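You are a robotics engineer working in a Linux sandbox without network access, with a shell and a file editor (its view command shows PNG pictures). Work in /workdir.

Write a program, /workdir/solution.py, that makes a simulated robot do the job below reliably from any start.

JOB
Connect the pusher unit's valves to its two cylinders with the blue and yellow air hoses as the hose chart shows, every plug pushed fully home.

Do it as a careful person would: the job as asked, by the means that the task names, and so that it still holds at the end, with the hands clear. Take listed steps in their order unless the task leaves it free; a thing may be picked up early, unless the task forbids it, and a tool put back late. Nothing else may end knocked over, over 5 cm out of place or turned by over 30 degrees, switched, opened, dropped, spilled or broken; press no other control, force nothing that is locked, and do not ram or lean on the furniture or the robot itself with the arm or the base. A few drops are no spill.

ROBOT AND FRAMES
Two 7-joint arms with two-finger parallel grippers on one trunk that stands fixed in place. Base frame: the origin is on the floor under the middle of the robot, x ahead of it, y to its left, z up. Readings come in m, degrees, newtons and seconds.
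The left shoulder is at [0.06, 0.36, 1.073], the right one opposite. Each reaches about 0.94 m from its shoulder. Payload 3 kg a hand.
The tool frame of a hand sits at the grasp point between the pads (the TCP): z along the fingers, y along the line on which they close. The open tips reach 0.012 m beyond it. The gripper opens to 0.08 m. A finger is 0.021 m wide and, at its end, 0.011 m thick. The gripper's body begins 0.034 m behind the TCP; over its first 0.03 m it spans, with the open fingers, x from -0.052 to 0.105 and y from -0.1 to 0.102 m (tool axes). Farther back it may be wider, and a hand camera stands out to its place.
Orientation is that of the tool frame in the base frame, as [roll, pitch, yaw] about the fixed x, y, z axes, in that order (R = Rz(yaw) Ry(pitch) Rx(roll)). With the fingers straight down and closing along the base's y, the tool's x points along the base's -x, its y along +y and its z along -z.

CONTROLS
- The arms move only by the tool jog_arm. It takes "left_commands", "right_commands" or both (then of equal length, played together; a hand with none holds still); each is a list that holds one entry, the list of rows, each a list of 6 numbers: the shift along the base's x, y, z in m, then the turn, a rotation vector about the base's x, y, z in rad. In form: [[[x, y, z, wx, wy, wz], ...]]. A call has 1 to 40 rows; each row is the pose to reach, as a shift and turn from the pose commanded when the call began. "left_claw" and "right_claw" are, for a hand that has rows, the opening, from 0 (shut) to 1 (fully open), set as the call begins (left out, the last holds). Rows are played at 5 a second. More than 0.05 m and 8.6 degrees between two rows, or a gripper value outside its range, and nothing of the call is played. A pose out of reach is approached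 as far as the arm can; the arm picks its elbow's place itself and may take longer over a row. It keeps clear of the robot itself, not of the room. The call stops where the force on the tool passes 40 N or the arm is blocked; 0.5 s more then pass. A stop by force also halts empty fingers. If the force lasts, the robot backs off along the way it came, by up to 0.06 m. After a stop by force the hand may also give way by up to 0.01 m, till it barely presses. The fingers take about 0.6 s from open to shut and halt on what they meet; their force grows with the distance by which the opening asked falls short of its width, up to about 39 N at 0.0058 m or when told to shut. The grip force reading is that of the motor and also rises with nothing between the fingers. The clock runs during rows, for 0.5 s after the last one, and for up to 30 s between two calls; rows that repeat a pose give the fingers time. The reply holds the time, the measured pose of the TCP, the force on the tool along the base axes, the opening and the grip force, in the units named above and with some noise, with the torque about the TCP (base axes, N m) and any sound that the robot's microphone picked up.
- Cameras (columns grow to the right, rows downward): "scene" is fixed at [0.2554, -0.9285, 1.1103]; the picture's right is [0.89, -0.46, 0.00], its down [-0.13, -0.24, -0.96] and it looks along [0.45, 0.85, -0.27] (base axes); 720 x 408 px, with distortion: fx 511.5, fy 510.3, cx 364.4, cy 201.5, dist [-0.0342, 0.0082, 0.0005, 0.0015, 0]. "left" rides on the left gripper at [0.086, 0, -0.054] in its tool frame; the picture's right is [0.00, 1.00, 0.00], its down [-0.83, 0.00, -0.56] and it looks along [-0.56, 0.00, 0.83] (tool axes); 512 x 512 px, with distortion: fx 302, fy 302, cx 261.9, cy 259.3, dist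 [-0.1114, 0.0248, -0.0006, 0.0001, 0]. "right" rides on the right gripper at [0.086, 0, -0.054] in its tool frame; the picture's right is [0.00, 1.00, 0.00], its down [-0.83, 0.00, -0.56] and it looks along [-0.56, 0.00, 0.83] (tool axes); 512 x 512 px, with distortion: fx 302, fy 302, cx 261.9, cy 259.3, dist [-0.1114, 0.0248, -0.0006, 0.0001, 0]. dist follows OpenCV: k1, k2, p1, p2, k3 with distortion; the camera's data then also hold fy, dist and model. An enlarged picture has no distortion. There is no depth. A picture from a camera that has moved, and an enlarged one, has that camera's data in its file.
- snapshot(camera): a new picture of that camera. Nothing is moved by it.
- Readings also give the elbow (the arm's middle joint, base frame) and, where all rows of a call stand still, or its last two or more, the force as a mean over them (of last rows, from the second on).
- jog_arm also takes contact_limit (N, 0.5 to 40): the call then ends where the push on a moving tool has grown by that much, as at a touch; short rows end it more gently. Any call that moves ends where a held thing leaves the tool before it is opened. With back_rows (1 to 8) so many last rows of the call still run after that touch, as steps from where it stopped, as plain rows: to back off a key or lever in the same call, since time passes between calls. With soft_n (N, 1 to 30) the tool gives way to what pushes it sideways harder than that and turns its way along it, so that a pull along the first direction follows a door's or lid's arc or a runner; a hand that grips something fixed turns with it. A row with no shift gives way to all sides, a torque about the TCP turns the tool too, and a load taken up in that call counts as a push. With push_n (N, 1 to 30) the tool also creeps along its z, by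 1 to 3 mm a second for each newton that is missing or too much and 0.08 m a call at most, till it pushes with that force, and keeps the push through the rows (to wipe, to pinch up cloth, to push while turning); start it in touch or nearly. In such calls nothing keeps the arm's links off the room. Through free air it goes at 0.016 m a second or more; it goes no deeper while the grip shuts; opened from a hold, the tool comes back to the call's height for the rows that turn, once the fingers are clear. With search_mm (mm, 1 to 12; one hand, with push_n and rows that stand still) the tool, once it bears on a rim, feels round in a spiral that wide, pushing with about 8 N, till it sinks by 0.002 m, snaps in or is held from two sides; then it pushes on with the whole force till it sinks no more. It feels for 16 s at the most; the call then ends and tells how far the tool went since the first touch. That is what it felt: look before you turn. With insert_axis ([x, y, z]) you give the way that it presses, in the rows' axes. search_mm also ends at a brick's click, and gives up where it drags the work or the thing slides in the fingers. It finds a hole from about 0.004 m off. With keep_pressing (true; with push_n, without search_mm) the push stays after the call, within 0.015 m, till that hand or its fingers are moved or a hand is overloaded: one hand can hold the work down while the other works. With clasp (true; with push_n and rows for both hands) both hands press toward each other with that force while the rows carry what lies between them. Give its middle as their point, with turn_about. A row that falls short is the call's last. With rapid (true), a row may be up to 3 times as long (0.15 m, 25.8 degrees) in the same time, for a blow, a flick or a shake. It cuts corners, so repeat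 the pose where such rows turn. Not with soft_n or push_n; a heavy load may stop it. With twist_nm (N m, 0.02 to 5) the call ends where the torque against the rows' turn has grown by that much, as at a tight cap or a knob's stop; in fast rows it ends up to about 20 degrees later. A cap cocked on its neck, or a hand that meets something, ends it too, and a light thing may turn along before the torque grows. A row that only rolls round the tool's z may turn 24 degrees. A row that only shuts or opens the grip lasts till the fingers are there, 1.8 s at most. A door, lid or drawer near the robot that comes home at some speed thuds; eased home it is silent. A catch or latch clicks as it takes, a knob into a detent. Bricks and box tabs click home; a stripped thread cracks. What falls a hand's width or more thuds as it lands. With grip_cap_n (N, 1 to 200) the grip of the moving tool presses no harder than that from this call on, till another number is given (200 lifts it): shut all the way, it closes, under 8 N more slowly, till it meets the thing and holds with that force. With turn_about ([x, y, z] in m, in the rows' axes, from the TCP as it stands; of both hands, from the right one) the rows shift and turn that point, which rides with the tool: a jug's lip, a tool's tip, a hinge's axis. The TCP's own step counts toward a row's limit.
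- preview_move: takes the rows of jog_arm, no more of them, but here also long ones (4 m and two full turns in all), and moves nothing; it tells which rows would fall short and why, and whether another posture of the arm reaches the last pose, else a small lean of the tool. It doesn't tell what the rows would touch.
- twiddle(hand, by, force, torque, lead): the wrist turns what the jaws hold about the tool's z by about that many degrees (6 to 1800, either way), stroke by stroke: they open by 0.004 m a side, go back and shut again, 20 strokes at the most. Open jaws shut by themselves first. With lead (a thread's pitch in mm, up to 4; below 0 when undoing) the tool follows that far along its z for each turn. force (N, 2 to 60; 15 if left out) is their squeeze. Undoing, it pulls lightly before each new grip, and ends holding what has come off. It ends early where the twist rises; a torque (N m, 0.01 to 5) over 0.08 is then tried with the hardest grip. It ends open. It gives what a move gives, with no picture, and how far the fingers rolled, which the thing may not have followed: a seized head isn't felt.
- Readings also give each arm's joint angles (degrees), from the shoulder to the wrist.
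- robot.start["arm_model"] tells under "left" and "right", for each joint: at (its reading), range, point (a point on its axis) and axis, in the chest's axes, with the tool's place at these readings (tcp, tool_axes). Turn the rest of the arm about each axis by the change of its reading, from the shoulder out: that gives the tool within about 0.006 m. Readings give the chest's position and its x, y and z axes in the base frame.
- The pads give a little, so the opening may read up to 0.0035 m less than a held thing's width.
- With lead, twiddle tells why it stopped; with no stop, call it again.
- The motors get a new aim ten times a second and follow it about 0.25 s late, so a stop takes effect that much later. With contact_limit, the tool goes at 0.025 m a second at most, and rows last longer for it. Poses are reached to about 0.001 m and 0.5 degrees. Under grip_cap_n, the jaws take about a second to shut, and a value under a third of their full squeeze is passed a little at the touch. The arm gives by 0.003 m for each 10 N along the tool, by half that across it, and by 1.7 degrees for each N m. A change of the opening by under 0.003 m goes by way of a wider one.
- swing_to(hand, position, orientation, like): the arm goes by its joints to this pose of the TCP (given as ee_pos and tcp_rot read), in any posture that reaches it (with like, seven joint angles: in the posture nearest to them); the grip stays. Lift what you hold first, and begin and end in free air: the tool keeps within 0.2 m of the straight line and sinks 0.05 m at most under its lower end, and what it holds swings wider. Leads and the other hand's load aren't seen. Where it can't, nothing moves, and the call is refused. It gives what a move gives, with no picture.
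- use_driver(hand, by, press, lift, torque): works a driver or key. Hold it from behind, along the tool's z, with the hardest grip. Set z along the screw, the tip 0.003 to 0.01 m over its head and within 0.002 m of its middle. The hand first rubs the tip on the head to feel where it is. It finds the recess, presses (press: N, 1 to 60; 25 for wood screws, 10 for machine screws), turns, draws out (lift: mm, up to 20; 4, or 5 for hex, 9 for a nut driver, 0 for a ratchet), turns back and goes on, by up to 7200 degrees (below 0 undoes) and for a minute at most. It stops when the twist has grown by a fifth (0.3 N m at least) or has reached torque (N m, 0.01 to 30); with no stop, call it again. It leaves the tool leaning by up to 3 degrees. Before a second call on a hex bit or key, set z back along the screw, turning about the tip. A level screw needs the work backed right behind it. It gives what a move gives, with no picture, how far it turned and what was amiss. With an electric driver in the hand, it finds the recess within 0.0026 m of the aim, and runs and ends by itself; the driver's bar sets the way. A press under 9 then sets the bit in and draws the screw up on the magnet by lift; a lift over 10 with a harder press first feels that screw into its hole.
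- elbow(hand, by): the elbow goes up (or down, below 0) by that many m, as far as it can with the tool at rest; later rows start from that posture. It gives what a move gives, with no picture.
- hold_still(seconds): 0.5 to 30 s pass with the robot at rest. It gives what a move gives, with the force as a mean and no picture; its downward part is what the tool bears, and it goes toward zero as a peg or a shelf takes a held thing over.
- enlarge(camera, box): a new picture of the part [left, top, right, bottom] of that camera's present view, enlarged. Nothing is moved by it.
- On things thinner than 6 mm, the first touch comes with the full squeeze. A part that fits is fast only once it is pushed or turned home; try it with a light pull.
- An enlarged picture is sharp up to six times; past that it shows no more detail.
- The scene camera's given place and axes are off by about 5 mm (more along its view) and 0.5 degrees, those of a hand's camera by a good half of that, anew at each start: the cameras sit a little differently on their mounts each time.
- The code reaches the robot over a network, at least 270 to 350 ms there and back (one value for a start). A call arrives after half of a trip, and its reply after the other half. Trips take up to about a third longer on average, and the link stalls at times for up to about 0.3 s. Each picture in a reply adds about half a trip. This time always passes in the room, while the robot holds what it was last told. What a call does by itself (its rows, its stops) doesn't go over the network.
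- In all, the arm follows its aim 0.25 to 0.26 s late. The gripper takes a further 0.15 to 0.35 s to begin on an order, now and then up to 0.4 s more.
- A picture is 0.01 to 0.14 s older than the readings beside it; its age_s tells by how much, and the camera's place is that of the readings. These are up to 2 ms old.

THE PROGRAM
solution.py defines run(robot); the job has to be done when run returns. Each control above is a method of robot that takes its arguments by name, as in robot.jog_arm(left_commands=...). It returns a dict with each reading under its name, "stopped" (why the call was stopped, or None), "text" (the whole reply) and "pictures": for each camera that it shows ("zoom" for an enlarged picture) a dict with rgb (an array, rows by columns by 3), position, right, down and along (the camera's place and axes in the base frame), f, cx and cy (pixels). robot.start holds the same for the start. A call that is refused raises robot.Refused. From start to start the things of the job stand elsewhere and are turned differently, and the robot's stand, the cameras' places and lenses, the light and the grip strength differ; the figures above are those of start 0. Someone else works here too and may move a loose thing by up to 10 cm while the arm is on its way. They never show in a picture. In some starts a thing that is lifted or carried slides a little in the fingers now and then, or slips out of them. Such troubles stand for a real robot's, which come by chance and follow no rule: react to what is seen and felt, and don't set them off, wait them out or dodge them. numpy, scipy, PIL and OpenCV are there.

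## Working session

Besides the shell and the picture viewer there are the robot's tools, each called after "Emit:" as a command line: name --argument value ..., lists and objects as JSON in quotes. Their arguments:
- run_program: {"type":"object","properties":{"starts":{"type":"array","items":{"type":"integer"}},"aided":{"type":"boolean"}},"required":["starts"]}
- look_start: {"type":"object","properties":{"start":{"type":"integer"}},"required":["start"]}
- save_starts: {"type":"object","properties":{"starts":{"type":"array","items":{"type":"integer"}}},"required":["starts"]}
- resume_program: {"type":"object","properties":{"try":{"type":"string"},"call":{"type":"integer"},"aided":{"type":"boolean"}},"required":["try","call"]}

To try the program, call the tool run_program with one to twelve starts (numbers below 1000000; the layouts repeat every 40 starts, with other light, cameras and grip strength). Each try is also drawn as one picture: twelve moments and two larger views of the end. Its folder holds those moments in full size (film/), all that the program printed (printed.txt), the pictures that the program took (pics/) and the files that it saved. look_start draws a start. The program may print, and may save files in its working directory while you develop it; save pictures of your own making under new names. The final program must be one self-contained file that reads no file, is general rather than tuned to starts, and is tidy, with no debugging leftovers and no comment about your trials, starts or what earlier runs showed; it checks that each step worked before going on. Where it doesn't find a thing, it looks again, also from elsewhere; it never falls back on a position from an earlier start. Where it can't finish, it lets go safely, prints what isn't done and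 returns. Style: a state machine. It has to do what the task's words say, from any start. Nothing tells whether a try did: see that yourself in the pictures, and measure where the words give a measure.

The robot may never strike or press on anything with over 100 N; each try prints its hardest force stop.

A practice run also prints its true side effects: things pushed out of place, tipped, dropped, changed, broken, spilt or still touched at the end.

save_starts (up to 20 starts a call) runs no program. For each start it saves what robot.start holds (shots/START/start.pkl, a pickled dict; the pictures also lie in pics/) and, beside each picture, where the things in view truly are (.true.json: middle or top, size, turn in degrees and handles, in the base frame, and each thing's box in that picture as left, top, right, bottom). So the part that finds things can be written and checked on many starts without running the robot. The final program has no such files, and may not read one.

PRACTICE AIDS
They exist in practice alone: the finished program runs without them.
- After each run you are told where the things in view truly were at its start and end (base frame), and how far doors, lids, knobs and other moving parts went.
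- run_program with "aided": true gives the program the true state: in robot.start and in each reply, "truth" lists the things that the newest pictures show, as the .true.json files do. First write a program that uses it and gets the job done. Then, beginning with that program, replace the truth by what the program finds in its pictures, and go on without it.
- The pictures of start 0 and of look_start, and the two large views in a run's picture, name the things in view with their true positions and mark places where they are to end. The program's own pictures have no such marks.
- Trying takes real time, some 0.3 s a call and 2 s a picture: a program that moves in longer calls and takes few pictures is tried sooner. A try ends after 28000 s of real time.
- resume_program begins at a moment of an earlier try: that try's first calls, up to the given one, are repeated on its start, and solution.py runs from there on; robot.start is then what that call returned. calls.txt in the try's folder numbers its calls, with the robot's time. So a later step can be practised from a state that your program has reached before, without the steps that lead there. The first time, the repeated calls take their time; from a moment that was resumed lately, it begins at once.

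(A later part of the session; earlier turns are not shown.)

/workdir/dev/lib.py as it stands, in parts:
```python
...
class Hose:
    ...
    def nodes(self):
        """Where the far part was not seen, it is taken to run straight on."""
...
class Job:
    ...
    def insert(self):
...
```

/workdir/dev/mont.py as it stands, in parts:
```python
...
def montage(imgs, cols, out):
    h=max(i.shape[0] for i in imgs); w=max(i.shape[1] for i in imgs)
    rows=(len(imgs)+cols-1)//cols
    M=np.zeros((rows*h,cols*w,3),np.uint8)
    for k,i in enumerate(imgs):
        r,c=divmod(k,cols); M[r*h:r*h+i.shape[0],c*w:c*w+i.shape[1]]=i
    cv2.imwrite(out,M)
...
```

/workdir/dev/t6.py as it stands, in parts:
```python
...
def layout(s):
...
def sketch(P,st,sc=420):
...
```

```bash
cd /workdir && cat src/b2_hoses.py
```

```text
# ---------------------------------------------------------------- finding plugs

@dataclass
class Plug:
    """front is the middle of the barrel's front face; heading and pitch (degrees) point to the stem's tip."""
    colour: int
    front: np.ndarray
    heading: float
    pitch: float = 0.0
    quality: float = 0.0
    port: str = None

    @property
    def frame(self):
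        return Frame(self.front, turn("z", self.heading) @ turn("y", -self.pitch))

    def along(self, distance):
        return self.front + np.multiply.outer(distance, direction(self.heading, self.pitch))

    def moved(self, motion):
        axis = motion.R @ direction(self.heading, self.pitch)
        return Plug(self.colour, motion.outer(self.front), np.degrees(np.arctan2(axis[1], axis[0])),
                    np.degrees(np.arcsin(np.clip(axis[2], -1, 1))), self.quality)


def barrel_outline(view, plug, count=56):
    """Points on the barrel's outline in this view, in the plug's frame, and the outward normals in the picture."""
    angles = np.linspace(0, 2 * np.pi, 32, endpoint=False)
    rims = np.concatenate([np.c_[np.full(32, -back), radius * np.cos(angles), radius * np.sin(angles)]
                           for back, radius in ((0, BARREL_R), (SHOULDER, BARREL_R), (BARREL, NECK_R))])
    pixels = view.project(plug.frame.outer(rims))
    hull = cv2.convexHull(pixels.astype(np.float32), returnPoints=False).ravel()
    hull = np.r_[hull, hull[0]]
    run = np.r_[0, np.cumsum(np.linalg.norm(np.diff(pixels[hull], axis=0), axis=1))]
    stations = (np.arange(count) + 0.5) / count * run[-1]
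    points = np.stack([np.interp(stations, run, rims[hull, k]) for k in range(3)], -1)
    edge = view.project(plug.frame.outer(points))
    tangent = np.roll(edge, -1, 0) - np.roll(edge, 1, 0)
    normals = tangent[:, ::-1] * [1, -1] / (np.linalg.norm(tangent, axis=1, keepdims=True) + 1e-9)
    return points, normals * np.sign(((edge - edge.mean(0)) * normals).sum())


def outline_contrast(views, plug, places, axes, band):
    """For each trial pose near the plug's: how much more colour lies just inside its outline than just outside."""
    total, weight = np.zeros(len(places)), 1e-6
    for view in views:
        points, normals = barrel_outline(view, plug)
        seen = sample(view.clear, view.project(plug.frame.outer(points))) > 0.99
        if seen.mean() < 0.5:
            continue
        pixels = view.project(places[:, None] + np.einsum("bij,nj->bni", axes, points[seen]))
        reach = max(band / view.pixel_size(plug.front), 2.0)
        for share in (0.3, 0.65, 1.0):
            offset = share * reach * normals[seen]
            mask = view.masks[plug.colour]
            total += (sample(mask, pixels - offset) - sample(mask, pixels + offset)).sum(1)
            weight += seen.sum()
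    return total / weight


def fit_plug(views, plug, spread, band=0.003, rounds=7, trials=160):
    """Moves the plug till its outline fits the views. spread: how far to search along, across and up (m),
    and in heading and pitch (degrees)."""
    rng = np.random.default_rng(0)
    pivot = SHOULDER / 2
    root = np.diag(np.array(spread, float))
    for k in range(rounds):
        noise = rng.standard_normal((trials // 2, 5)) @ root
        steps = np.r_[noise, -noise]
        angles = np.c_[-plug.pitch - steps[:, 4], plug.heading + steps[:, 3]]
        axes = Rotation.from_euler("yz", angles, degrees=True).as_matrix()
        middles = plug.along(-pivot) + steps[:, :3] @ turn("z", plug.heading).T
        contrast = outline_contrast(views, plug, middles + pivot * axes[:, :, 0], axes, band * 0.87 ** k)
        elite = steps[np.argsort(-contrast)[:trials // 8]]
        step = elite.mean(0)
        root = np.r_[elite - step, 0.7 * step[None].repeat(len(elite), 0)] / np.sqrt(len(elite))
        root = np.linalg.qr(root, mode="r")
        middle = plug.along(-pivot) + turn("z", plug.heading) @ step[:3]
        heading, pitch = wrap(plug.heading + step[3]), plug.pitch + step[4]
        plug = Plug(plug.colour, middle + pivot * direction(heading, pitch), heading, pitch)
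    plug.quality = outline_contrast(views, plug, plug.front[None], plug.frame.R[None], band)[0]
    return plug


def fit_held_plug(view, plug):
    """How a plug sits between the fingers, seen from behind: sideways, up and in pitch, by its outline's edges."""
    points, normals = barrel_outline(view, plug, 72)
    rgb = cv2.GaussianBlur(view.rgb.astype(np.float32), (0, 0), 1.0)
    inward = normals / view.pixel_size(plug.front)
    pivot = np.array([-SHOULDER / 2, 0, 0])
    best = np.zeros(3)
    for scale in (1.0, 0.3):
        steps = best + scale * box_corners(np.linspace(-0.0024, 0.0024, 13), np.linspace(-0.005, 0.005, 31),
                                           np.linspace(-15, 15, 21))
        axes = Rotation.from_euler("y", -steps[:, 2:], degrees=True).as_matrix()
        moved = np.einsum("bij,nj->bni", axes, points - pivot) + pivot + np.c_[0 * steps[:, 0], steps[:, :2]][:, None]
        pixels = view.project(plug.frame.outer(moved))
        inner, outer = (sample(rgb, pixels + side * 0.0004 * scale ** 0.5 * inward) for side in (-1, 1))
        edge = np.linalg.norm(inner - outer, axis=-1) / (np.linalg.norm(inner + outer, axis=-1) / 2 + 30)
        coloured = sample(view.masks[plug.colour], pixels - 0.0012 * inward)
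        score = (np.tanh(edge / 0.35) * (0.3 + 0.7 * coloured)).mean(1)
        k = np.argmax(score - 8 * np.abs(steps[:, 1]) - 0.003 * np.abs(steps[:, 2]))
        best = steps[k]
    middle = plug.frame.outer(pivot + [0, *best[:2]])
    pitch = plug.pitch + best[2]
    return Plug(plug.colour, middle - pivot[0] * direction(plug.heading, pitch), plug.heading, pitch, score[k])


class Volume:
    """For each cell of the space over the table and each colour: how badly a hose there would fit the views."""
    ORIGIN = np.array([-0.32, -0.48, TABLE + TUBE_R])
    CELL = np.array([0.0015, 0.0015, 0.003])
    SHAPE = (232, 640, 30)
    UNSEEN = 0.9

    def __init__(self, views):
        nx, ny, nz = self.SHAPE
        coarse = np.stack(np.meshgrid(np.arange(nx // 4) * 4 + 1.5, np.arange(ny // 4) * 4 + 1.5, [0.0],
                                      indexing="ij"), -1)[:, :, 0]
        total = np.zeros((nz, nx, ny, 3), np.float32)
        for view in views:
            own = [cv2.GaussianBlur(mask, (0, 0), 1.0) for mask in view.masks]
            costs = [-np.log(0.1 + 0.9 * np.maximum(own[c], 0.35 * own[1 - c])) for c in (BLUE, YELLOW)]
            layers = (np.dstack(costs + [np.ones_like(view.clear)]) * view.clear[..., None]).astype(np.float32)
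            for z in range(nz):
                pixels = view.project(self.ORIGIN + (coarse + [0, 0, z]) * self.CELL).astype(np.float32)
                total[z] += cv2.remap(layers, cv2.resize(pixels, (ny, nx)), None, cv2.INTER_LINEAR)
        self.cost = [(total[..., c] + 0.15 * self.UNSEEN) / (total[..., 2] + 0.15) for c in (BLUE, YELLOW)]

    def at(self, colour, points):
        cells = np.round((points - self.ORIGIN) / self.CELL).astype(int)
        kept = np.clip(cells, 0, np.array(self.SHAPE) - 1)
        return np.where((cells == kept).all(-1), self.cost[colour][kept[..., 2], kept[..., 0], kept[..., 1]], 2.3)


def plug_template(heading):
    """Weights around a barrel's front, seen from above: colour on the barrel and its tube, none beside and ahead."""
    ticks = np.arange(-30, 31) * Volume.CELL[0]
    x, y = np.meshgrid(ticks, ticks, indexing="ij")
    c, s, _ = direction(heading)
    along, across = x * c + y * s, np.abs(y * c - x * s)
    parts = [(0.45, -0.022, -0.002, 0.003, 0.006), (0.35, -0.028, -0.001, 0, 0.003), (0.2, -0.042, -0.032, 0, 0.002),
             (-0.35, -0.024, 0, 0.0095, 0.0125), (-0.35, 0.004, 0.011, 0, 0.006), (-0.2, -0.041, -0.034, 0.0055, 0.009)]
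    template = np.zeros(x.shape, np.float32)
    for weight, back, ahead, inner, outer in parts:
        part = (along > back) & (along < ahead) & (across >= inner) & (across < outer)
        template += weight * part / part.sum()
    return template


def find_plugs(views, volume, bench, colour, latched):
    """Everything that looks like a plug of this colour, in a port or not, the best first."""
    headings, levels = np.arange(0, 360, 12), (1, 3, 6, 9)
    templates = [plug_template(heading) for heading in headings]
    match = np.array([[cv2.filter2D(np.exp(-volume.cost[colour][z]), -1, template) for template in templates]
                      for z in levels]).reshape(-1, *Volume.SHAPE[:2])
    best, which = match.max(0), match.argmax(0)
    peaks = np.argwhere((best >= cv2.dilate(best, np.ones((7, 7)))) & (best > 0.42))
    at_ports = [Plug(colour, port_place(name), 0.0, quality=1.0, port=name) for name in PORTS
                if PORTS[name][1] == colour]
    at_ports = [plug for plug in at_ports if volume.at(colour, plug.along(np.array([-0.012, -0.024]))).max() < 0.8]
    plugs = [plug for plug in at_ports if plug.port in latched]
    guesses = [plug for plug in at_ports if plug.port not in latched]
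    places = Volume.ORIGIN[:2] + Volume.CELL[:2] * peaks
    peaks = peaks[(bench.table_margin(places) > -0.008) | (np.abs(places[:, 1]) < 0.3)]
    for i, j in sorted(peaks.tolist(), key=lambda cell: -best[cell[0], cell[1]])[:16]:
        level, k = divmod(which[i, j], len(headings))
        guess = Plug(colour, Volume.ORIGIN + Volume.CELL * [i, j, levels[level] + 0.5], wrap(headings[k]))
        if guess.front[0] < 0.012 and all(np.linalg.norm(guess.along(-0.012) - plug.along(-0.012)) > 0.018
                                          for plug in plugs):
            guesses.append(guess)
    fits = [fit_plug(views, guess, (0.002, 0.0012, 0.002, 5, 4), rounds=6, trials=128) for guess in guesses]
    for plug in sorted(fits, key=lambda fit: -fit.quality):
        new = all(np.linalg.norm(plug.along(-0.012) - other.along(-0.012)) > 0.009
                  or abs(wrap(plug.heading - other.heading)) > 60 for other in plugs)
        if new and plug.quality > 0.2:
            plugs.append(plug)
    for plug in plugs:
        for name in PORTS:
            offset = np.abs(plug.front - port_place(name))
            if offset[0] < STEM and offset[1:].max() < 0.004 and abs(plug.heading) < 20:
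                plug.port = name
    return plugs


# ---------------------------------------------------------------- following hoses

# A hose is described by evenly spaced nodes. The first four and the last four lie on the plugs.
NODES, LINK = 35, 0.0122
PLUG_NODES = np.array([0.0064, -0.0058, -0.018, -BARREL])       # their places ahead of the barrel's front
GRIP_NODES = (2, NODES - 3)


@dataclass
class Hose:
    """path runs along the tube from the first plug; the second plug is None if it was not found."""
    plugs: tuple
    path: np.ndarray
    cost: float
    doubtful: bool = False      # another pairing of the plugs fits the views nearly as well
    burdens: tuple = ()         # for each crossing: the node, the other hose and the chance that it lies on top

    @property
    def colour(self):
        return self.plugs[0].colour

    @property
    def ports(self):
        return tuple(plug and plug.port for plug in self.plugs)

    def reversed(self):
        return Hose(self.plugs[::-1], self.path[::-1], self.cost, self.doubtful)

    def contradicts(self, other):
        """Whether the other hose joins just one of this one's plugs to a different plug."""
        if not all(self.plugs + other.plugs):
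            return False
        return sum(np.linalg.norm(p.along(-0.012) - q.along(-0.012)) < 0.009
                   for p in self.plugs for q in other.plugs) == 1

    def nodes(self):
        """Where the far part was not seen, it is taken to run straight on."""
        first, second = self.plugs
        onward = self.path[-1] - self.path[-2]
        line = np.r_[first.along(PLUG_NODES[3:]), self.path[1:-1],
                     second.along(PLUG_NODES[3:]) if second else [self.path[-1] + 80 * onward]]
        run = np.r_[0, np.cumsum(np.linalg.norm(np.diff(line, axis=0), axis=1))]
        stations = np.linspace(0, run[-1], NODES - 6) if second else LINK * np.arange(NODES - 3)
        tube = np.stack([np.interp(stations, run, line[:, k]) for k in range(3)], -1)
        return np.concatenate([first.along(PLUG_NODES[:3]), tube] + ([second.along(PLUG_NODES[2::-1])] if second else []))


TRACE_STEP = 0.006


def best_per_cell(cells, cost, keep):
    """Indices of the cheapest states in each cell, so many at the most."""
    key = np.round(cells).astype(np.int64) @ (1009 ** np.arange(cells.shape[1]))
    order = np.lexsort((cost, key))
    first = np.r_[True, np.diff(key[order]) != 0]
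    rank = np.arange(len(order)) - np.maximum.accumulate(np.where(first, np.arange(len(order)), 0))
    return order[rank < keep]


def follow_tube(volume, plug, others):
    """Beam search along the tube: the best way to each of the other plugs at a hose's length, and the best
    way with no plug at its end."""
    bends = np.array([(a, b) for a in (-28, -17, -10, -6, -2.5, 0, 2.5, 6, 10, 17, 28) for b in (-6, 0, 6)], float)
    bend_cost = 0.25 * (bends[:, 0] / 12) ** 2 + 0.06 * (bends[:, 1] / 6) ** 2
    shifts = np.array([[0, y, z] for y in (-0.0015, 0, 0.0015) for z in (-0.002, 0, 0.002)])
    paths = plug.frame.outer(shifts + [-BARREL, 0, 0])[:, None]
    angles = np.tile([plug.heading + 180.0, -0.5 * plug.pitch], (len(paths), 1))
    cost = np.zeros(len(paths))
    full = round(TUBE / TRACE_STEP)
    hoses, loose = {}, None
    for n in range(1, full + 4):
        parent = np.repeat(np.arange(len(paths)), len(bends))
        angles = (angles[:, None] + bends).reshape(-1, 2)
        points = paths[parent, -1] + TRACE_STEP * direction(angles[:, 0], angles[:, 1])
        lying = points[:, 2] < Volume.ORIGIN[2]
        points[lying, 2], angles[lying, 1] = Volume.ORIGIN[2], 0.0
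        cost = ((cost[:, None] + bend_cost).ravel() + volume.at(plug.colour, points)
                + 2.0 * (points[:, 2] - Volume.ORIGIN[2]))
        kept = np.flatnonzero(cost < cost.min() + 9)
        kept = kept[best_per_cell(np.c_[points / [0.002, 0.002, 0.004], angles / [5, 12]][kept], cost[kept], 1)]
        kept = kept[best_per_cell(points[kept, :2] / 0.012, cost[kept], 60)]
        kept = kept[np.argsort(cost[kept])[:500]]
        paths, angles, cost = np.concatenate([paths[parent[kept]], points[kept, None]], 1), angles[kept], cost[kept]
        given_up = cost[0] + 0.55 * (full - n) + 14
        if n <= full and (loose is None or given_up < loose.cost):
            loose = Hose((plug, None), paths[0], given_up)
        if cost[0] > 40:
            break
        if n < full - 3:
            continue
        for k, other in enumerate(others):
            gap = np.linalg.norm(paths[:, -1] - other.along(-BARREL), axis=1)
            total = (cost * full / n + (gap / 0.004) ** 2 + (wrap(angles[:, 0] - other.heading) / 25) ** 2
                     + ((n - full) * TRACE_STEP / 0.007) ** 2)
            if k not in hoses or total.min() < hoses[k].cost:
                hoses[k] = Hose((plug, other), paths[total.argmin()], total.min())
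    return [hose for hose in hoses.values() if hose.cost < 45] + [loose]


def crossings(views, hose, other):
    """Where the hose crosses the other one, and the chance that it lies underneath."""
    lines = [np.stack([np.interp(np.arange(0, NODES - 1, 0.125), np.arange(NODES), axis) for axis in each.nodes().T], -1)
             for each in (hose, other)]
    gaps, nearest = cKDTree(lines[1][:, :2]).query(lines[0][:, :2])
    for i in np.flatnonzero((gaps < 0.003) & (gaps <= minimum_filter1d(gaps, 41))):
        pieces = [line[max(at - 8, 0):at + 9] for line, at in zip(lines, (i, nearest[i]))]
        evidence = (lines[1][nearest[i], 2] - lines[0][i, 2]) / 0.004
        if hose.colour != other.colour:
            covered = [np.mean([(sample(view.masks[1 - each.colour] - view.masks[each.colour], view.project(piece))).max()
                                for view in views]) for each, piece in zip((hose, other), pieces)]
            evidence += 3 * (covered[0] - covered[1])
        yield i / 8, other, 0.5 + 0.5 * np.tanh(evidence)


def find_hoses(views, bench, latched):
    """The two hoses of each colour that explain the views best; fewer if they are not to be seen."""
    volume = Volume(views)
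    found = []
    for colour in (BLUE, YELLOW):
        plugs = find_plugs(views, volume, bench, colour, latched)[:14]
        anchors = [plug for plug in plugs if plug.port in latched]
        options = [hose for plug in plugs for hose in follow_tube(volume, plug, [p for p in plugs if p is not plug])]
        for hose in options:
            hose.cost += sum(25 * max(0.6 - (plug.quality if plug else 0.3), 0) for plug in hose.plugs)
        options = [hose for hose in options if hose.cost < 44 or any(hose.plugs[0] is plug for plug in anchors)]
        choices = [(hose.cost + 55, [hose]) for hose in options]
        for a, b in combinations(options, 2):
            if all(np.linalg.norm(p.along(-0.012) - q.along(-0.012)) > 0.009
                   for p in a.plugs for q in b.plugs if p and q):
                shared = (cKDTree(a.path).query(b.path)[0] < 0.0035).sum()
                choices.append((a.cost + b.cost + 0.4 * shared, [a, b]))
        choices = [(cost - 100 * sum(port in latched for hose in hoses for port in hose.ports), hoses)
                   for cost, hoses in choices]
        best_cost, best = min(choices, key=lambda choice: choice[0], default=(0, []))
        for hose in best:
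            hose.doubtful = any(hose.contradicts(other) for cost, hoses in choices if cost < best_cost + 7
                                for other in hoses)
        found += [hose.reversed() if hose.ports[1] and not hose.ports[0] else hose for hose in best]
    for hose in found:
        hose.burdens = [crossing for other in found if other is not hose for crossing in crossings(views, hose, other)]
    return found


def still_there(view, hose, node):
    """Whether the view shows the hose's colour along the piece around this node."""
    piece = hose.nodes()[max(node - 4, 1):min(node + 5, NODES - 1)]
    pixels = view.project(piece)
    seen = sample(view.clear, pixels) > 0.5
    slack = 2 * int(0.003 / view.pixel_size(piece.mean(0))) + 1
    colour = sample(cv2.dilate(view.masks[hose.colour], np.ones((slack, slack))), pixels[seen])
    return not seen.any() or np.mean(colour > 0.5) > 0.6
```

```bash
cd /workdir && cat src/b_view.py; cat dev/hook.py dev/mk.sh dev/t6.py dev/logv.py; nproc; free -g
```

```text
# ---------------------------------------------------------------- pictures

class View:
    """A picture of the hand camera, with the camera's frame and the tool's."""

    def __init__(self, picture, camera, tool):
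        self.rgb = np.asarray(picture["rgb"])
        self.camera, self.tool = camera, tool
        self.K = np.array([[picture["f"], 0, picture["cx"]],
                           [0, picture.get("fy", picture["f"]), picture["cy"]], [0, 0, 1.0]])
        self.dist = np.array(picture.get("dist", np.zeros(5)), float)
        self.masks = None
        self.clear = np.ones(self.rgb.shape[:2], np.float32)

    def project(self, points, camera=None):
        c = (camera or self.camera).inner(points)
        depth = np.maximum(c[..., 2], 1e-3)
        x, y = c[..., 0] / depth, c[..., 1] / depth
        r2 = np.minimum(x * x + y * y, 3.0)
        k1, k2, p1, p2, k3 = self.dist
        g = 1 + r2 * (k1 + r2 * (k2 + r2 * k3))
        u = x * g + 2 * p1 * x * y + p2 * (r2 + 2 * x * x)
        v = y * g + p1 * (r2 + 2 * y * y) + 2 * p2 * x * y
        return np.stack([self.K[0, 0] * u + self.K[0, 2], self.K[1, 1] * v + self.K[1, 2]], -1)

    def rays(self, pixels):
        flat = cv2.undistortPointsIter(np.asarray(pixels, float).reshape(-1, 1, 2), self.K, self.dist,
                                       None, None, (cv2.TERM_CRITERIA_COUNT, 20, 0)).reshape(-1, 2)
        return np.c_[flat, np.ones(len(flat))] @ self.camera.R.T

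    def pixel_size(self, point):
        return self.camera.inner(point)[..., 2] / self.K[0, 0]

    def hide_hand(self, opening):
        """Marks the pixels that the hand's own fingers and body cover."""
        half = opening / 2
        parts = [box_corners((-0.03, 0.022), (y, y + 0.04), (-0.045, -0.032)) for y in np.arange(-0.1, 0.1, 0.04)]
        for side in (-1, 1):
            pad = box_corners((-0.012, 0.012), (side * (half - 0.002), side * (half + 0.014)), (-0.008, 0.014))
            root = box_corners((-0.012, 0.012), (side * (half + 0.002), side * (half + 0.028)), (-0.036, -0.02))
            parts.append(np.r_[pad, root])
        for part in parts:
            outline = cv2.convexHull(np.round(self.project(self.tool.outer(part))).astype(np.int32))
            cv2.fillConvexPoly(self.clear, outline, 0.0)

    def classify(self, gains):
        """How blue and how yellow each pixel is, from 0 to 1, once the colour cast is taken out."""
        rgb = cv2.GaussianBlur(self.rgb.astype(np.float32), (0, 0), 0.6) * gains.astype(np.float32)
        r, g, b = rgb[..., 0], rgb[..., 1], rgb[..., 2]
        light = rgb.max(-1) + 12.0
        blue = (b - 0.7 * g - 0.3 * r) / light
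        yellow = np.minimum(r - b, 3 * (r - 0.85 * g)) / light
        self.masks = [np.clip((blue - 0.06) / 0.26, 0, 1), np.clip((yellow - 0.08) / 0.32, 0, 1)]

    def greenness(self):
        """How green each pixel is, whatever the light's colour; 0 on the hoses and the hand."""
        r, g, b = np.moveaxis(cv2.blur(self.rgb.astype(np.float32), (3, 3)) + 3.0, -1, 0)
        return np.log(g * g / (r * b)) * (np.maximum(*self.masks) < 0.3) * self.clear


def sample(image, pixels):
    """The image's values at these pixels, interpolated; 0 outside it."""
    pixels = np.asarray(pixels, np.float32)
    flat = pixels.reshape(-1, 2)
    padded = np.zeros((-(-len(flat) // 512) * 512, 2), np.float32)
    padded[:len(flat)] = flat
    values = cv2.remap(image, padded.reshape(-1, 512, 2), None, cv2.INTER_LINEAR)
    return values.reshape((-1,) + image.shape[2:])[:len(flat)].reshape(pixels.shape[:-1] + image.shape[2:])


def colour_gains(view):
    """Channel gains that bring the green table, the commonest greenish thing in view, to its own colour."""
    rgb = cv2.blur(view.rgb.astype(np.float32), (5, 5))[view.clear > 0] + 1.0
    green = np.log(rgb[:, 1] ** 2 / (rgb[:, 0] * rgb[:, 2]))
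    table = (green > 0.2) & (np.abs(np.log(rgb[:, 0] / rgb[:, 2])) < 0.5)
    if table.mean() < 0.05:
        return np.ones(3)
    colour = np.median(rgb[table] / rgb[table, 1:2], axis=0)
    cast = np.sqrt(colour[2] / colour[0] / 1.05)
    return np.array([cast, 1.0, 1.0 / cast])


# ---------------------------------------------------------------- finding the unit

def round_spots(view):
    """Middles, diameters and colours of the small round blue and yellow spots."""
    spots = []
    for colour in (BLUE, YELLOW):
        mask = ((view.masks[colour] > 0.5) & (view.clear > 0)).astype(np.uint8)
        for contour in cv2.findContours(mask, cv2.RETR_EXTERNAL, cv2.CHAIN_APPROX_NONE)[0]:
            hull = cv2.convexHull(contour)
            m = cv2.moments(hull)
            _, radius = cv2.minEnclosingCircle(hull)
            if m["m00"] > 12 and m["m00"] > 0.4 * np.pi * radius ** 2:
                spots.append((m["m10"] / m["m00"], m["m01"] / m["m00"], 2 * radius + 1, colour))
    return np.array(spots).reshape(-1, 4)


def find_port_row(view):
    """The unit's frame from one picture: the level row of rings with the right colours, gaps and sizes."""
    spots = round_spots(view)
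    if len(spots) < 5:
        return None
    rays = view.rays(spots[:, :2])
    drop = rays[:, :2] / np.maximum(-rays[:, 2:], 1e-3)
    places = np.array([port_place(name) for name in PORTS])
    colours = np.array([colour for _, colour in PORTS.values()])
    best, best_score = None, 4.0
    for i, j in combinations(np.argsort(-drop[:, 1]), 2):
        across = drop[i] - drop[j]
        yaw = np.degrees(np.arctan2(-across[0], across[1]))
        for a, b in combinations(range(len(places)), 2):
            height = (places[a, 1] - places[b, 1]) / max(np.linalg.norm(across), 1e-6)
            if spots[i, 3] != colours[a] or spots[j, 3] != colours[b] or b - a < 3 or not 0.1 < height < 0.7:
                continue
            axes = turn("z", yaw)
            unit = Frame(view.camera.p + np.r_[drop[i], -1.0] * height - axes @ places[a], axes)
            points = unit.outer(places)
            size = 2 * RING_R / view.pixel_size(points)
            miss = np.linalg.norm(view.project(points)[:, None] - spots[:, :2], axis=2) / size[:, None]
            alike = (spots[:, 3] == colours[:, None]) & (np.abs(spots[:, 2] / size[:, None] - 1) < 0.35)
            score = np.where(alike, np.clip(1 - (miss / 0.35) ** 2, 0, 1), 0).max(1).sum()
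            if score > best_score:
                best, best_score = unit, score
    return best


def ring_middle(view, unit, name):
    """The pixel at the middle of a port's ring, from the ring's outer edge; None unless it is all in sight."""
    angles = np.linspace(0, 2 * np.pi, 48, endpoint=False)
    spokes = np.c_[0 * angles, np.cos(angles), np.sin(angles)]
    radii = np.linspace(0.7, 1.35, 40)
    middle = port_place(name)
    spots = round_spots(view)
    spots = spots[spots[:, 3] == PORTS[name][1]]
    expected = view.project(unit.outer(middle))
    if not len(spots):
        return None
    found = spots[np.argmin(np.linalg.norm(spots[:, :2] - expected, axis=1)), :2]
    if np.linalg.norm(found - expected) * view.pixel_size(unit.outer(middle)) > 0.012:
        return None
    lines = view.project(unit.outer(middle + RING_R * radii[None, :, None] * spokes[:, None])) - expected
    rim = view.project(unit.outer(middle + RING_R * spokes)) - expected
    for _ in range(3):
        if sample(view.clear, found + lines).min() < 0.5:
            return None
        inside = sample(view.masks[PORTS[name][1]], found + lines)
        reach = radii[0] + inside.mean(1) * (radii[-1] - radii[0])
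        found = found + 2 * ((reach - reach.mean())[:, None] * rim).mean(0)
    return found if np.abs(reach - 1).max() < 0.3 and reach.std() < 0.08 else None


def calibrate(sightings, unit):
    """Fits the unit's frame and the camera's mounting error to sightings (view, port, pixel) of the rings."""
    def frames(q):
        return (Frame(unit.p + q[:3], unit.R @ turn("z", np.degrees(q[3]))),
                Frame(q[4:7], Rotation.from_rotvec(q[7:10]).as_matrix()))

    def misses(q):
        fitted, error = frames(q)
        pixels = [(view.project(fitted.outer(port_place(name)), view.camera @ error) - pixel) * 302 / view.K[0, 0]
                  for view, name, pixel in sightings]
        return np.r_[np.ravel(pixels), q[4:7] / 0.03, q[7:10] / 0.1]

    fit = least_squares(misses, np.zeros(10), loss="soft_l1", f_scale=0.3, x_scale=0.01)
    return frames(fit.x) + (np.median(np.abs(fit.fun[:-6])),)



import pickle as _pk, time as _tm
_np=lambda a,d=4: np.round(np.asarray(a,float),d).tolist()
_LOG=[]; _SHORT=[]; _N=[0]
def _say(*a):
    with open('log.txt','a') as f: print(*a,file=f)
_play=Arm.play
def _play2(self,rows,**o):
    r=_play(self,rows,**o); rp=self.reply; _N[0]+=1
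    _say('   play',_N[0],len(rows),'->',_np(rows[-1][:3]),_np(rows[-1][3:],1),'at',_np(self.pose[:3]),_np(self.pose[3:],1),'w',self.width,'F',rp[self.side+'_wrist_force'],o,'t',rp['clock'],(rp['stopped'] or '')[:110],rp.get('heard',''))
    return r
Arm.play=_play2
_view=Arm.view; _VIEWS=[]
def _view2(self,picture,hide_hand=True):
    v=_view(self,picture,hide_hand); _N[0]+=1; _VIEWS.append(dict(K=v.K,dist=v.dist,cam=(v.camera.p,v.camera.R),tool=(v.tool.p,v.tool.R),width=self.width,hide=hide_hand,gains=self.gains)); _say('   view',len(_VIEWS)-1,'call',_N[0]); return v
Arm.view=_view2
_fit=fit_plug
def fit_plug(views,plug,*a,**k):
    r=_fit(views,plug,*a,**k)
    if len(views)==1:
        _say('   fit: d',_np(1000*plug.frame.inner(r.front),1),'tip',_np(1000*(plug.frame.inner(r.along(STEM))-[STEM,0,0]),1),'dh %.1f dp %.1f q %.2f'%(wrap(r.heading-plug.heading),r.pitch-plug.pitch,r.quality))
        _LOG.append(('fit',len(_VIEWS)-1,vars(plug).copy(),vars(r).copy()))
    return r
_fith=fit_held_plug
def fit_held_plug(view,plug):
    r=_fith(view,plug)
    _say('   held: d',_np(1000*plug.frame.inner(r.front),1),'tip',_np(1000*(plug.frame.inner(r.along(STEM))-[STEM,0,0]),1),'dp %.1f q %.2f'%(r.pitch-plug.pitch,r.quality))
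    _LOG.append(('fit',len(_VIEWS)-1,vars(plug).copy(),vars(r).copy()))
    return r
MOST_STEPS=24
def _hd(h): return dict(plugs=[p and vars(p).copy() for p in h.plugs],path=h.path,cost=h.cost,doubtful=h.doubtful,burdens=[(a,c) for a,_,c in h.burdens])
def _run(self):
    state=self.prepare; t0=_tm.time()
    try:
        while state:
            name=state.__name__; _say(name,'(call %d)'%_N[0]); c=_tm.process_time(); nxt=state()
            if name=='calibrate': _say('   unit',_np(self.arm.work.p),_np(self.arm.camera_error.p))
            if name=='survey':
                _say('   hoses',[(h.colour,h.ports,int(h.cost),h.doubtful,all(h.plugs)) for h in self.hoses],'cpu %.1f'%(_tm.process_time()-c))
                _LOG.append(('survey',len(_VIEWS),[_hd(h) for h in self.hoses],set(self.latched)))
                if nxt==self.survey: _SHORT.append('?')
            if name=='plan' and nxt==self.approach:
                s=self.step; _say('   step',s.kind,s.hose.colour,s.hose.ports,s.node,_np(s.grip,3),s.goal is not None and _np(s.goal,3),s.port,'%.2f'%s.worth,'cpu %.1f'%(_tm.process_time()-c))
                _LOG.append(('step',s.kind,[i for i,h in enumerate(self.hoses) if h is s.hose][0],s.node,s.grip.copy(),s.goal,s.port,s.worth))
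                _SHORT.append(' '+(s.kind if s.kind!='connect' else s.port.replace('pusher ','').replace(' ','')))
            if nxt and nxt.__name__ in('set_back','take_back','withdraw') : _SHORT.append('[%s>%s]'%(name,nxt.__name__[:4]))
            state=nxt
    finally:
        _pk.dump((_LOG,_VIEWS),open('log.pkl','wb'))
        print(''.join(_SHORT),'| real %.0f'%(_tm.time()-t0))
Job.run=_run
#!/bin/bash
cd /workdir; bash dev/build.sh; cat dev/lib.py dev/hook.py > solution.py; python3 -c "import ast;ast.parse(open('solution.py').read())"; python3 -m pyflakes dev/lib.py 2>/dev/null
# offline rehearsal of the planner with its own hose model
import sys,time,json,pickle; sys.path.insert(0,'/workdir/dev')
import lib as L, numpy as np, cv2, glob
from io_ import *
run='runs/009_start5'; a=mkarm(L,run); V=[a.view(pic(f)) for f in sorted(glob.glob(run+'/pics/*right.png'))[-4:]]
def mkhose(n,colour,ports):
    n=np.c_[n,np.full(len(n),L.TABLE+0.004)]
    def plug(q,port):
        d=q[0]-q[3]; h=np.degrees(np.arctan2(d[1],d[0]))
        return L.Plug(colour,q[2]+0.018*L.direction(h),h,port=port) if not port else L.Plug(colour,L.port_place(port),0.,port=port)
    return L.Hose((plug(n,ports[0]),plug(n[::-1],ports[1])),n[3:-3],0)
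def layout(s):
    T=json.load(open(f'shots/{s}/pics/000_scene.true.json')); T=T if isinstance(T,list) else T['things']
    py=([t['centre'][1] for t in T if t['name']=='guide pillar']+[0.275])[0]
    u=np.array([0.7955,py-0.405]); H=[]
    for i,t in enumerate(T):
        if t['name'].endswith('air hose'):
            p=np.array(T[i+1]['centre'][:2])-u; q=np.array(T[i+2]['centre'][:2])-u; m=np.array(t['centre'][:2])-u
            c=(p+q)/2; mid=c+(m-c)*1.5; tt=np.linspace(-0.04,1.04,L.NODES)[:,None]
            n=p+(q-p)*tt+4*tt*(1-tt)*(mid-c)
            H.append(mkhose(n,0 if 'blue' in t['name'] else 1,(None,None)))
    return u,H
def apply(P,st,rng):
    k=[i for i,h in enumerate(P.hoses) if h is st.hose][0]; lay=P.layout.copy(); ports=[list(p) for p in P.ports]
    L.SLACK_LENGTH=rng.uniform(0.125,0.18)
    if st.kind=='connect':
        y=L.PORTS[st.port][0]; g=st.grip; seated=ports[k][0]
        tr=np.r_[np.linspace([*g[:2],0],[-0.073,y,-g[3]],8)[1:],[[-0.018,y,-g[3]]]]
        n=L.drag(lay[k],np.array([st.node]),tr[None],bool(seated),14)[0]
        lay[k]=n if seated or st.node==2 else n[::-1]; ports[k]=[seated,st.port] if seated else [st.port,None]
    elif st.kind=='shift':
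        tr=np.linspace([*st.grip[:2],0],[*st.goal[:2],st.goal[3]-st.grip[3]],7)[1:]; tr=np.r_[tr,tr[-1:]*[1,1,np.nan]]
        lay[k]=L.drag(lay[k],np.array([st.node]),tr[None],bool(ports[k][0]),7)[0]
    else:
        ln=np.linalg.norm(st.goal[:2]-st.grip[:2])
        for j,line in enumerate(P.layout):
            ah,le=L.beside(st.grip,line); d=np.where((abs(le)<0.0125)&(ah<0),ah+ln+0.009,-1)
            if d.max()>0:
                h=d.argmax(); e=line[h]-d[h]*L.direction(st.grip[3])[:2]
                lay[j]=L.drag(line,np.array([h]),np.linspace([*line[h],np.nan],[*e,np.nan],7)[None,1:],bool(ports[j][0]),0)[0]
    L.SLACK_LENGTH=0.15
    return [mkhose(lay[i],P.hoses[i].colour,ports[i]) for i in range(len(lay))]
def sketch(P,st,sc=420):
    im=np.full((int(0.32*sc),int(0.9*sc),3),235,np.uint8); px=lambda p:(int((0.45-p[1])*sc),int((0.03-p[0])*sc))
    cv2.rectangle(im,px((0.03,0.29)),px((0,-0.29)),(90,90,90),-1); cv2.line(im,px((-0.254,.45)),px((-0.254,-.45)),(0,0,0))
    for h,n in zip(P.hoses,P.layout):
        c=[(200,90,0),(0,170,220)][h.colour]; cv2.polylines(im,[np.array([px(p) for p in n])],False,c,2)
        for a,b in ((1,3),(-2,-4)): cv2.line(im,px(n[a]),px(n[b]),c,5)
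    if st:
        e=st.goal if st.goal is not None else L.port_place(st.port)
        cv2.arrowedLine(im,px(st.grip),px(e),(0,0,255),1,tipLength=0.1); cv2.putText(im,f'{st.kind} {st.worth:.2f} T{P.trouble_now:.2f}',(3,im.shape[0]-4),0,0.4,(0,0,0))
    return im
def rehearse(s,ims=None):
    u,H=layout(s); rng=np.random.default_rng(s); log=''; tid=0
    for it in range(25):
        filled=[p for h in H for p in h.ports if p]
        if len(filled)==8: break
        B=L.Bench(V,np.array([0.06-u[0],-0.36-u[1],0.2975]),filled)
        P=L.Planner(B,H,[],rng); st=P.choose(tid<(3 if filled else 8))
        if ims is not None: ims.append(sketch(P,st))
        if st is None: log+='!'; break
        tid=0 if st.kind=='connect' else tid+1
        log+=(('2' if st.hose.ports[0] else '1') if st.kind=='connect' else st.kind[0]); H=apply(P,st,rng)
    return log
if __name__=='__main__':
    ims=[]
    for s in map(int,sys.argv[1:]):
        t=time.time(); print(s,rehearse(s,ims),round(time.time()-t,1),flush=True)
        while len(ims)%5: ims.append(ims[-1]*0)
    montage(ims,5,'dev/m.png')
# usage: logv.py RUN [first last] : one tile for each planned step
import sys,glob,pickle,json; sys.path.insert(0,'/workdir/dev')
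import lib as L, numpy as np, cv2
from io_ import *
def load(run):
    LOG,VS=pickle.load(open(run+'/log.pkl','rb'))
    fs=[f for f in glob.glob(run+'/pics/*.png') if not os.path.basename(f).startswith('000')]
    fs.sort(key=lambda f:int(os.path.basename(f).split('_')[0]))
    def view(i):
        d=VS[i]; p=dict(rgb=cv2.imread(fs[i])[...,::-1].copy(),f=d['K'][0,0],fy=d['K'][1,1],cx=d['K'][0,2],cy=d['K'][1,2],dist=d['dist'])
        v=L.View(p,L.Frame(*d['cam']),L.Frame(*d['tool']))
        if d['hide']: v.hide_hand(d['width'])
        v.classify(d['gains']); return v
    return LOG,view,fs
def hoses(ds): return [L.Hose(tuple(p and L.Plug(**p) for p in d['plugs']),d['path'],d['cost'],d['doubtful']) for d in ds]
if __name__=='__main__':
    run=sys.argv[1]; a,b=(int(sys.argv[2]),int(sys.argv[3])) if len(sys.argv)>3 else (0,99)
    LOG,view,fs=load(run); ims=[]; n=0; last=None; res=0.00135
    def tile(e,st):
        V=[view(i) for i in range(e[1]-4,e[1])]; V.sort(key=lambda v:v.camera.p[1]); H=hoses(e[2])
        im,px=draw(L,V,H,x=(0.03,-0.30),y=(0.42,-0.42),res=res)
        t=f'{n} '+' '.join('%.0f%s'%(h.cost,'?' if h.doubtful else '') for h in H)
        if st:
            g=st[4]; e2=st[5] if st[5] is not None else L.port_place(st[6]); cv2.arrowedLine(im,px(g),px(e2),(0,255,0),2,tipLength=0.08)
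            t+=f' | {st[1]} {g[3]:.0f}>{(st[5][3] if st[5] is not None else 0):.0f} w{st[7]:.1f}'
        cv2.putText(im,t,(3,im.shape[0]-5),0,0.5,(0,0,255),1,cv2.LINE_AA); return im
    for e in LOG:
        if e[0]=='survey': last=e
        if e[0]=='step':
            if a<=n<=b: ims.append(tile(last,e))
            n+=1
    if n<=b: ims.append(tile(last,None))
    montage(ims,3,'/workdir/dev/m.png')
2
               total        used        free      shared  buff/cache   available
Mem:               3           0           3           0           0           3
Swap:              0           0           0
```

```bash
cd /workdir && bash dev/mk.sh && cat dev/io_.py && python3 - <<'E'
import sys; sys.path.insert(0,'dev'); sys.argv=['x']
import t6, lib as L, numpy as np
from io_ import *
ims=[]
for s in range(40):
    u,H=t6.layout(s)
    class P: pass
    P.hoses=H; P.layout=[h.nodes()[:,:2] for h in H]
    im=t6.sketch(P,None,sc=330); import cv2; cv2.putText(im,str(s),(3,im.shape[0]-4),0,0.4,(0,0,0)); ims.append(im)
montage(ims,5,'dev/m.png')
E
```

```text
(no output)
```

View /workdir/dev/m.png

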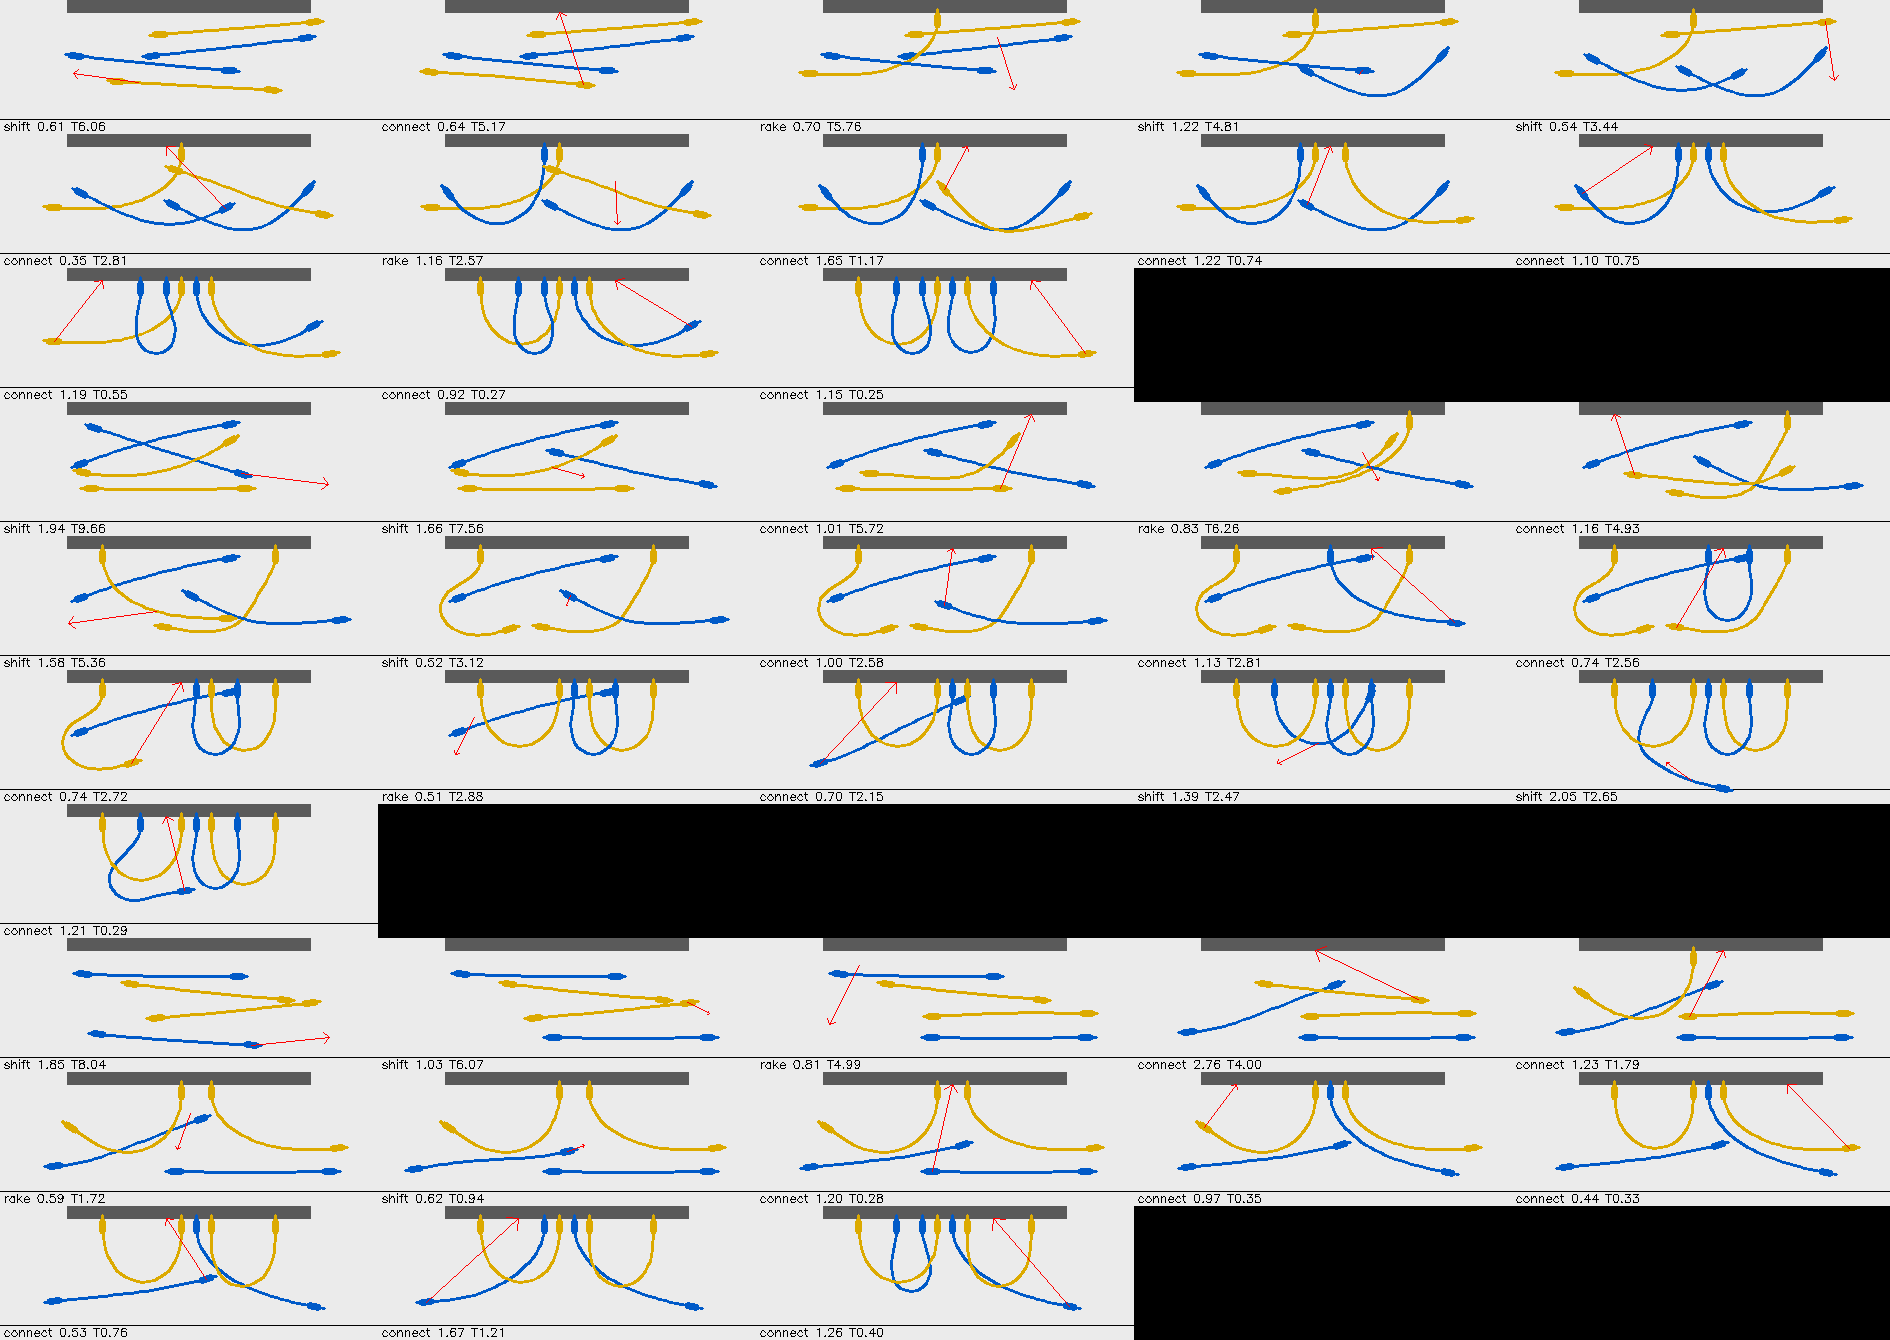

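View /workdir/start0/pics/000_scene.png

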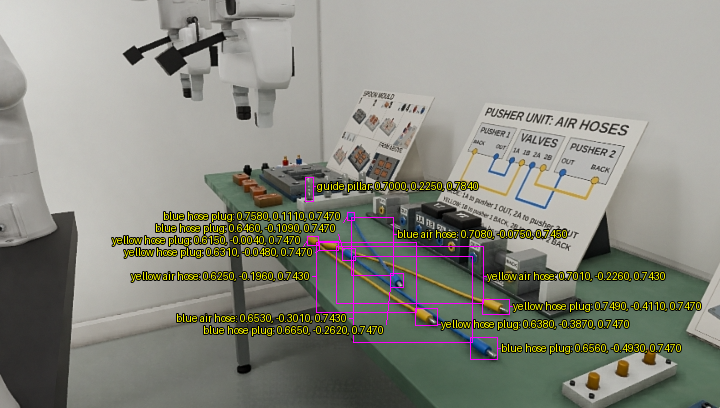

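```bash
cd /workdir && echo 'exit 0' >> dev/mk.sh; cat dev/io_.py; python3 - <<'E'
import sys; sys.path.insert(0,'dev'); sys.argv=['x']
import t6, lib as L, numpy as np
from io_ import *
ims=[]
for s in range(40):
    u,H=t6.layout(s)
    class P: pass
    P.hoses=H; P.layout=[h.nodes()[:,:2] for h in H]
    im=t6.sketch(P,None,sc=330); import cv2; cv2.putText(im,str(s),(3,im.shape[0]-4),0,0.4,(0,0,0)); ims.append(im)
montage(ims,5,'dev/m.png')
E
```

```text
import glob,json,pickle,os
import numpy as np, cv2
from mont import montage
def pic(f):
    p=json.load(open(f[:-4]+'.json')); p['rgb']=cv2.imread(f)[...,::-1].copy(); return p
def mkarm(L,run):
    up,uR,ep,eR,mp,mR,g=pickle.load(open(run+'/cal.pkl','rb'))
    a=L.Arm.__new__(L.Arm); a.side='right'; a.work=L.Frame(up,uR); a.camera_error=L.Frame(ep,eR); a.mount=L.Frame(mp,mR); a.gains=g; a.reply={'right_width':0.08}
    return a
def ortho(L,v,img,z,res=0.001,x=(0.02,-0.32),y=(0.45,-0.45)):
    X,Y=np.meshgrid(np.arange(x[0],x[1],-res),np.arange(y[0],y[1],-res),indexing='ij')
    return L.sample(img,v.project(np.stack([X,Y,0*X+z],-1)))
def draw(L,V,H,k=1,x=(0.02,-0.28),y=(0.42,-0.42),res=0.001):
    W=np.array([ortho(L,v,v.clear,L.TABLE+0.003,res,x,y) for v in V])
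    I=[ortho(L,v,v.rgb,L.TABLE+0.003,res,x,y) for v in V]
    im=np.zeros_like(I[0])
    for j in [0,3,2,1][-len(V):] if len(V)==4 else range(len(V)): im[W[j]>0.9]=I[j][W[j]>0.9]
    im=im[...,::-1].copy()
    px=lambda p:(int(round((y[0]-p[1])/res)),int(round((x[0]-p[0])/res)))
    for n,h in enumerate(H):
        col=[(0,0,255),(255,255,255),(255,0,255),(0,0,0)][n%4]
        for p in h.path: cv2.circle(im,px(p),1+int((p[2]-L.TABLE)/0.012),col,1)
        for p in h.plugs:
            if p: cv2.line(im,px(p.along(-0.03)),px(p.front),col,2); cv2.circle(im,px(p.front),4,col,1)
    return im,px
```

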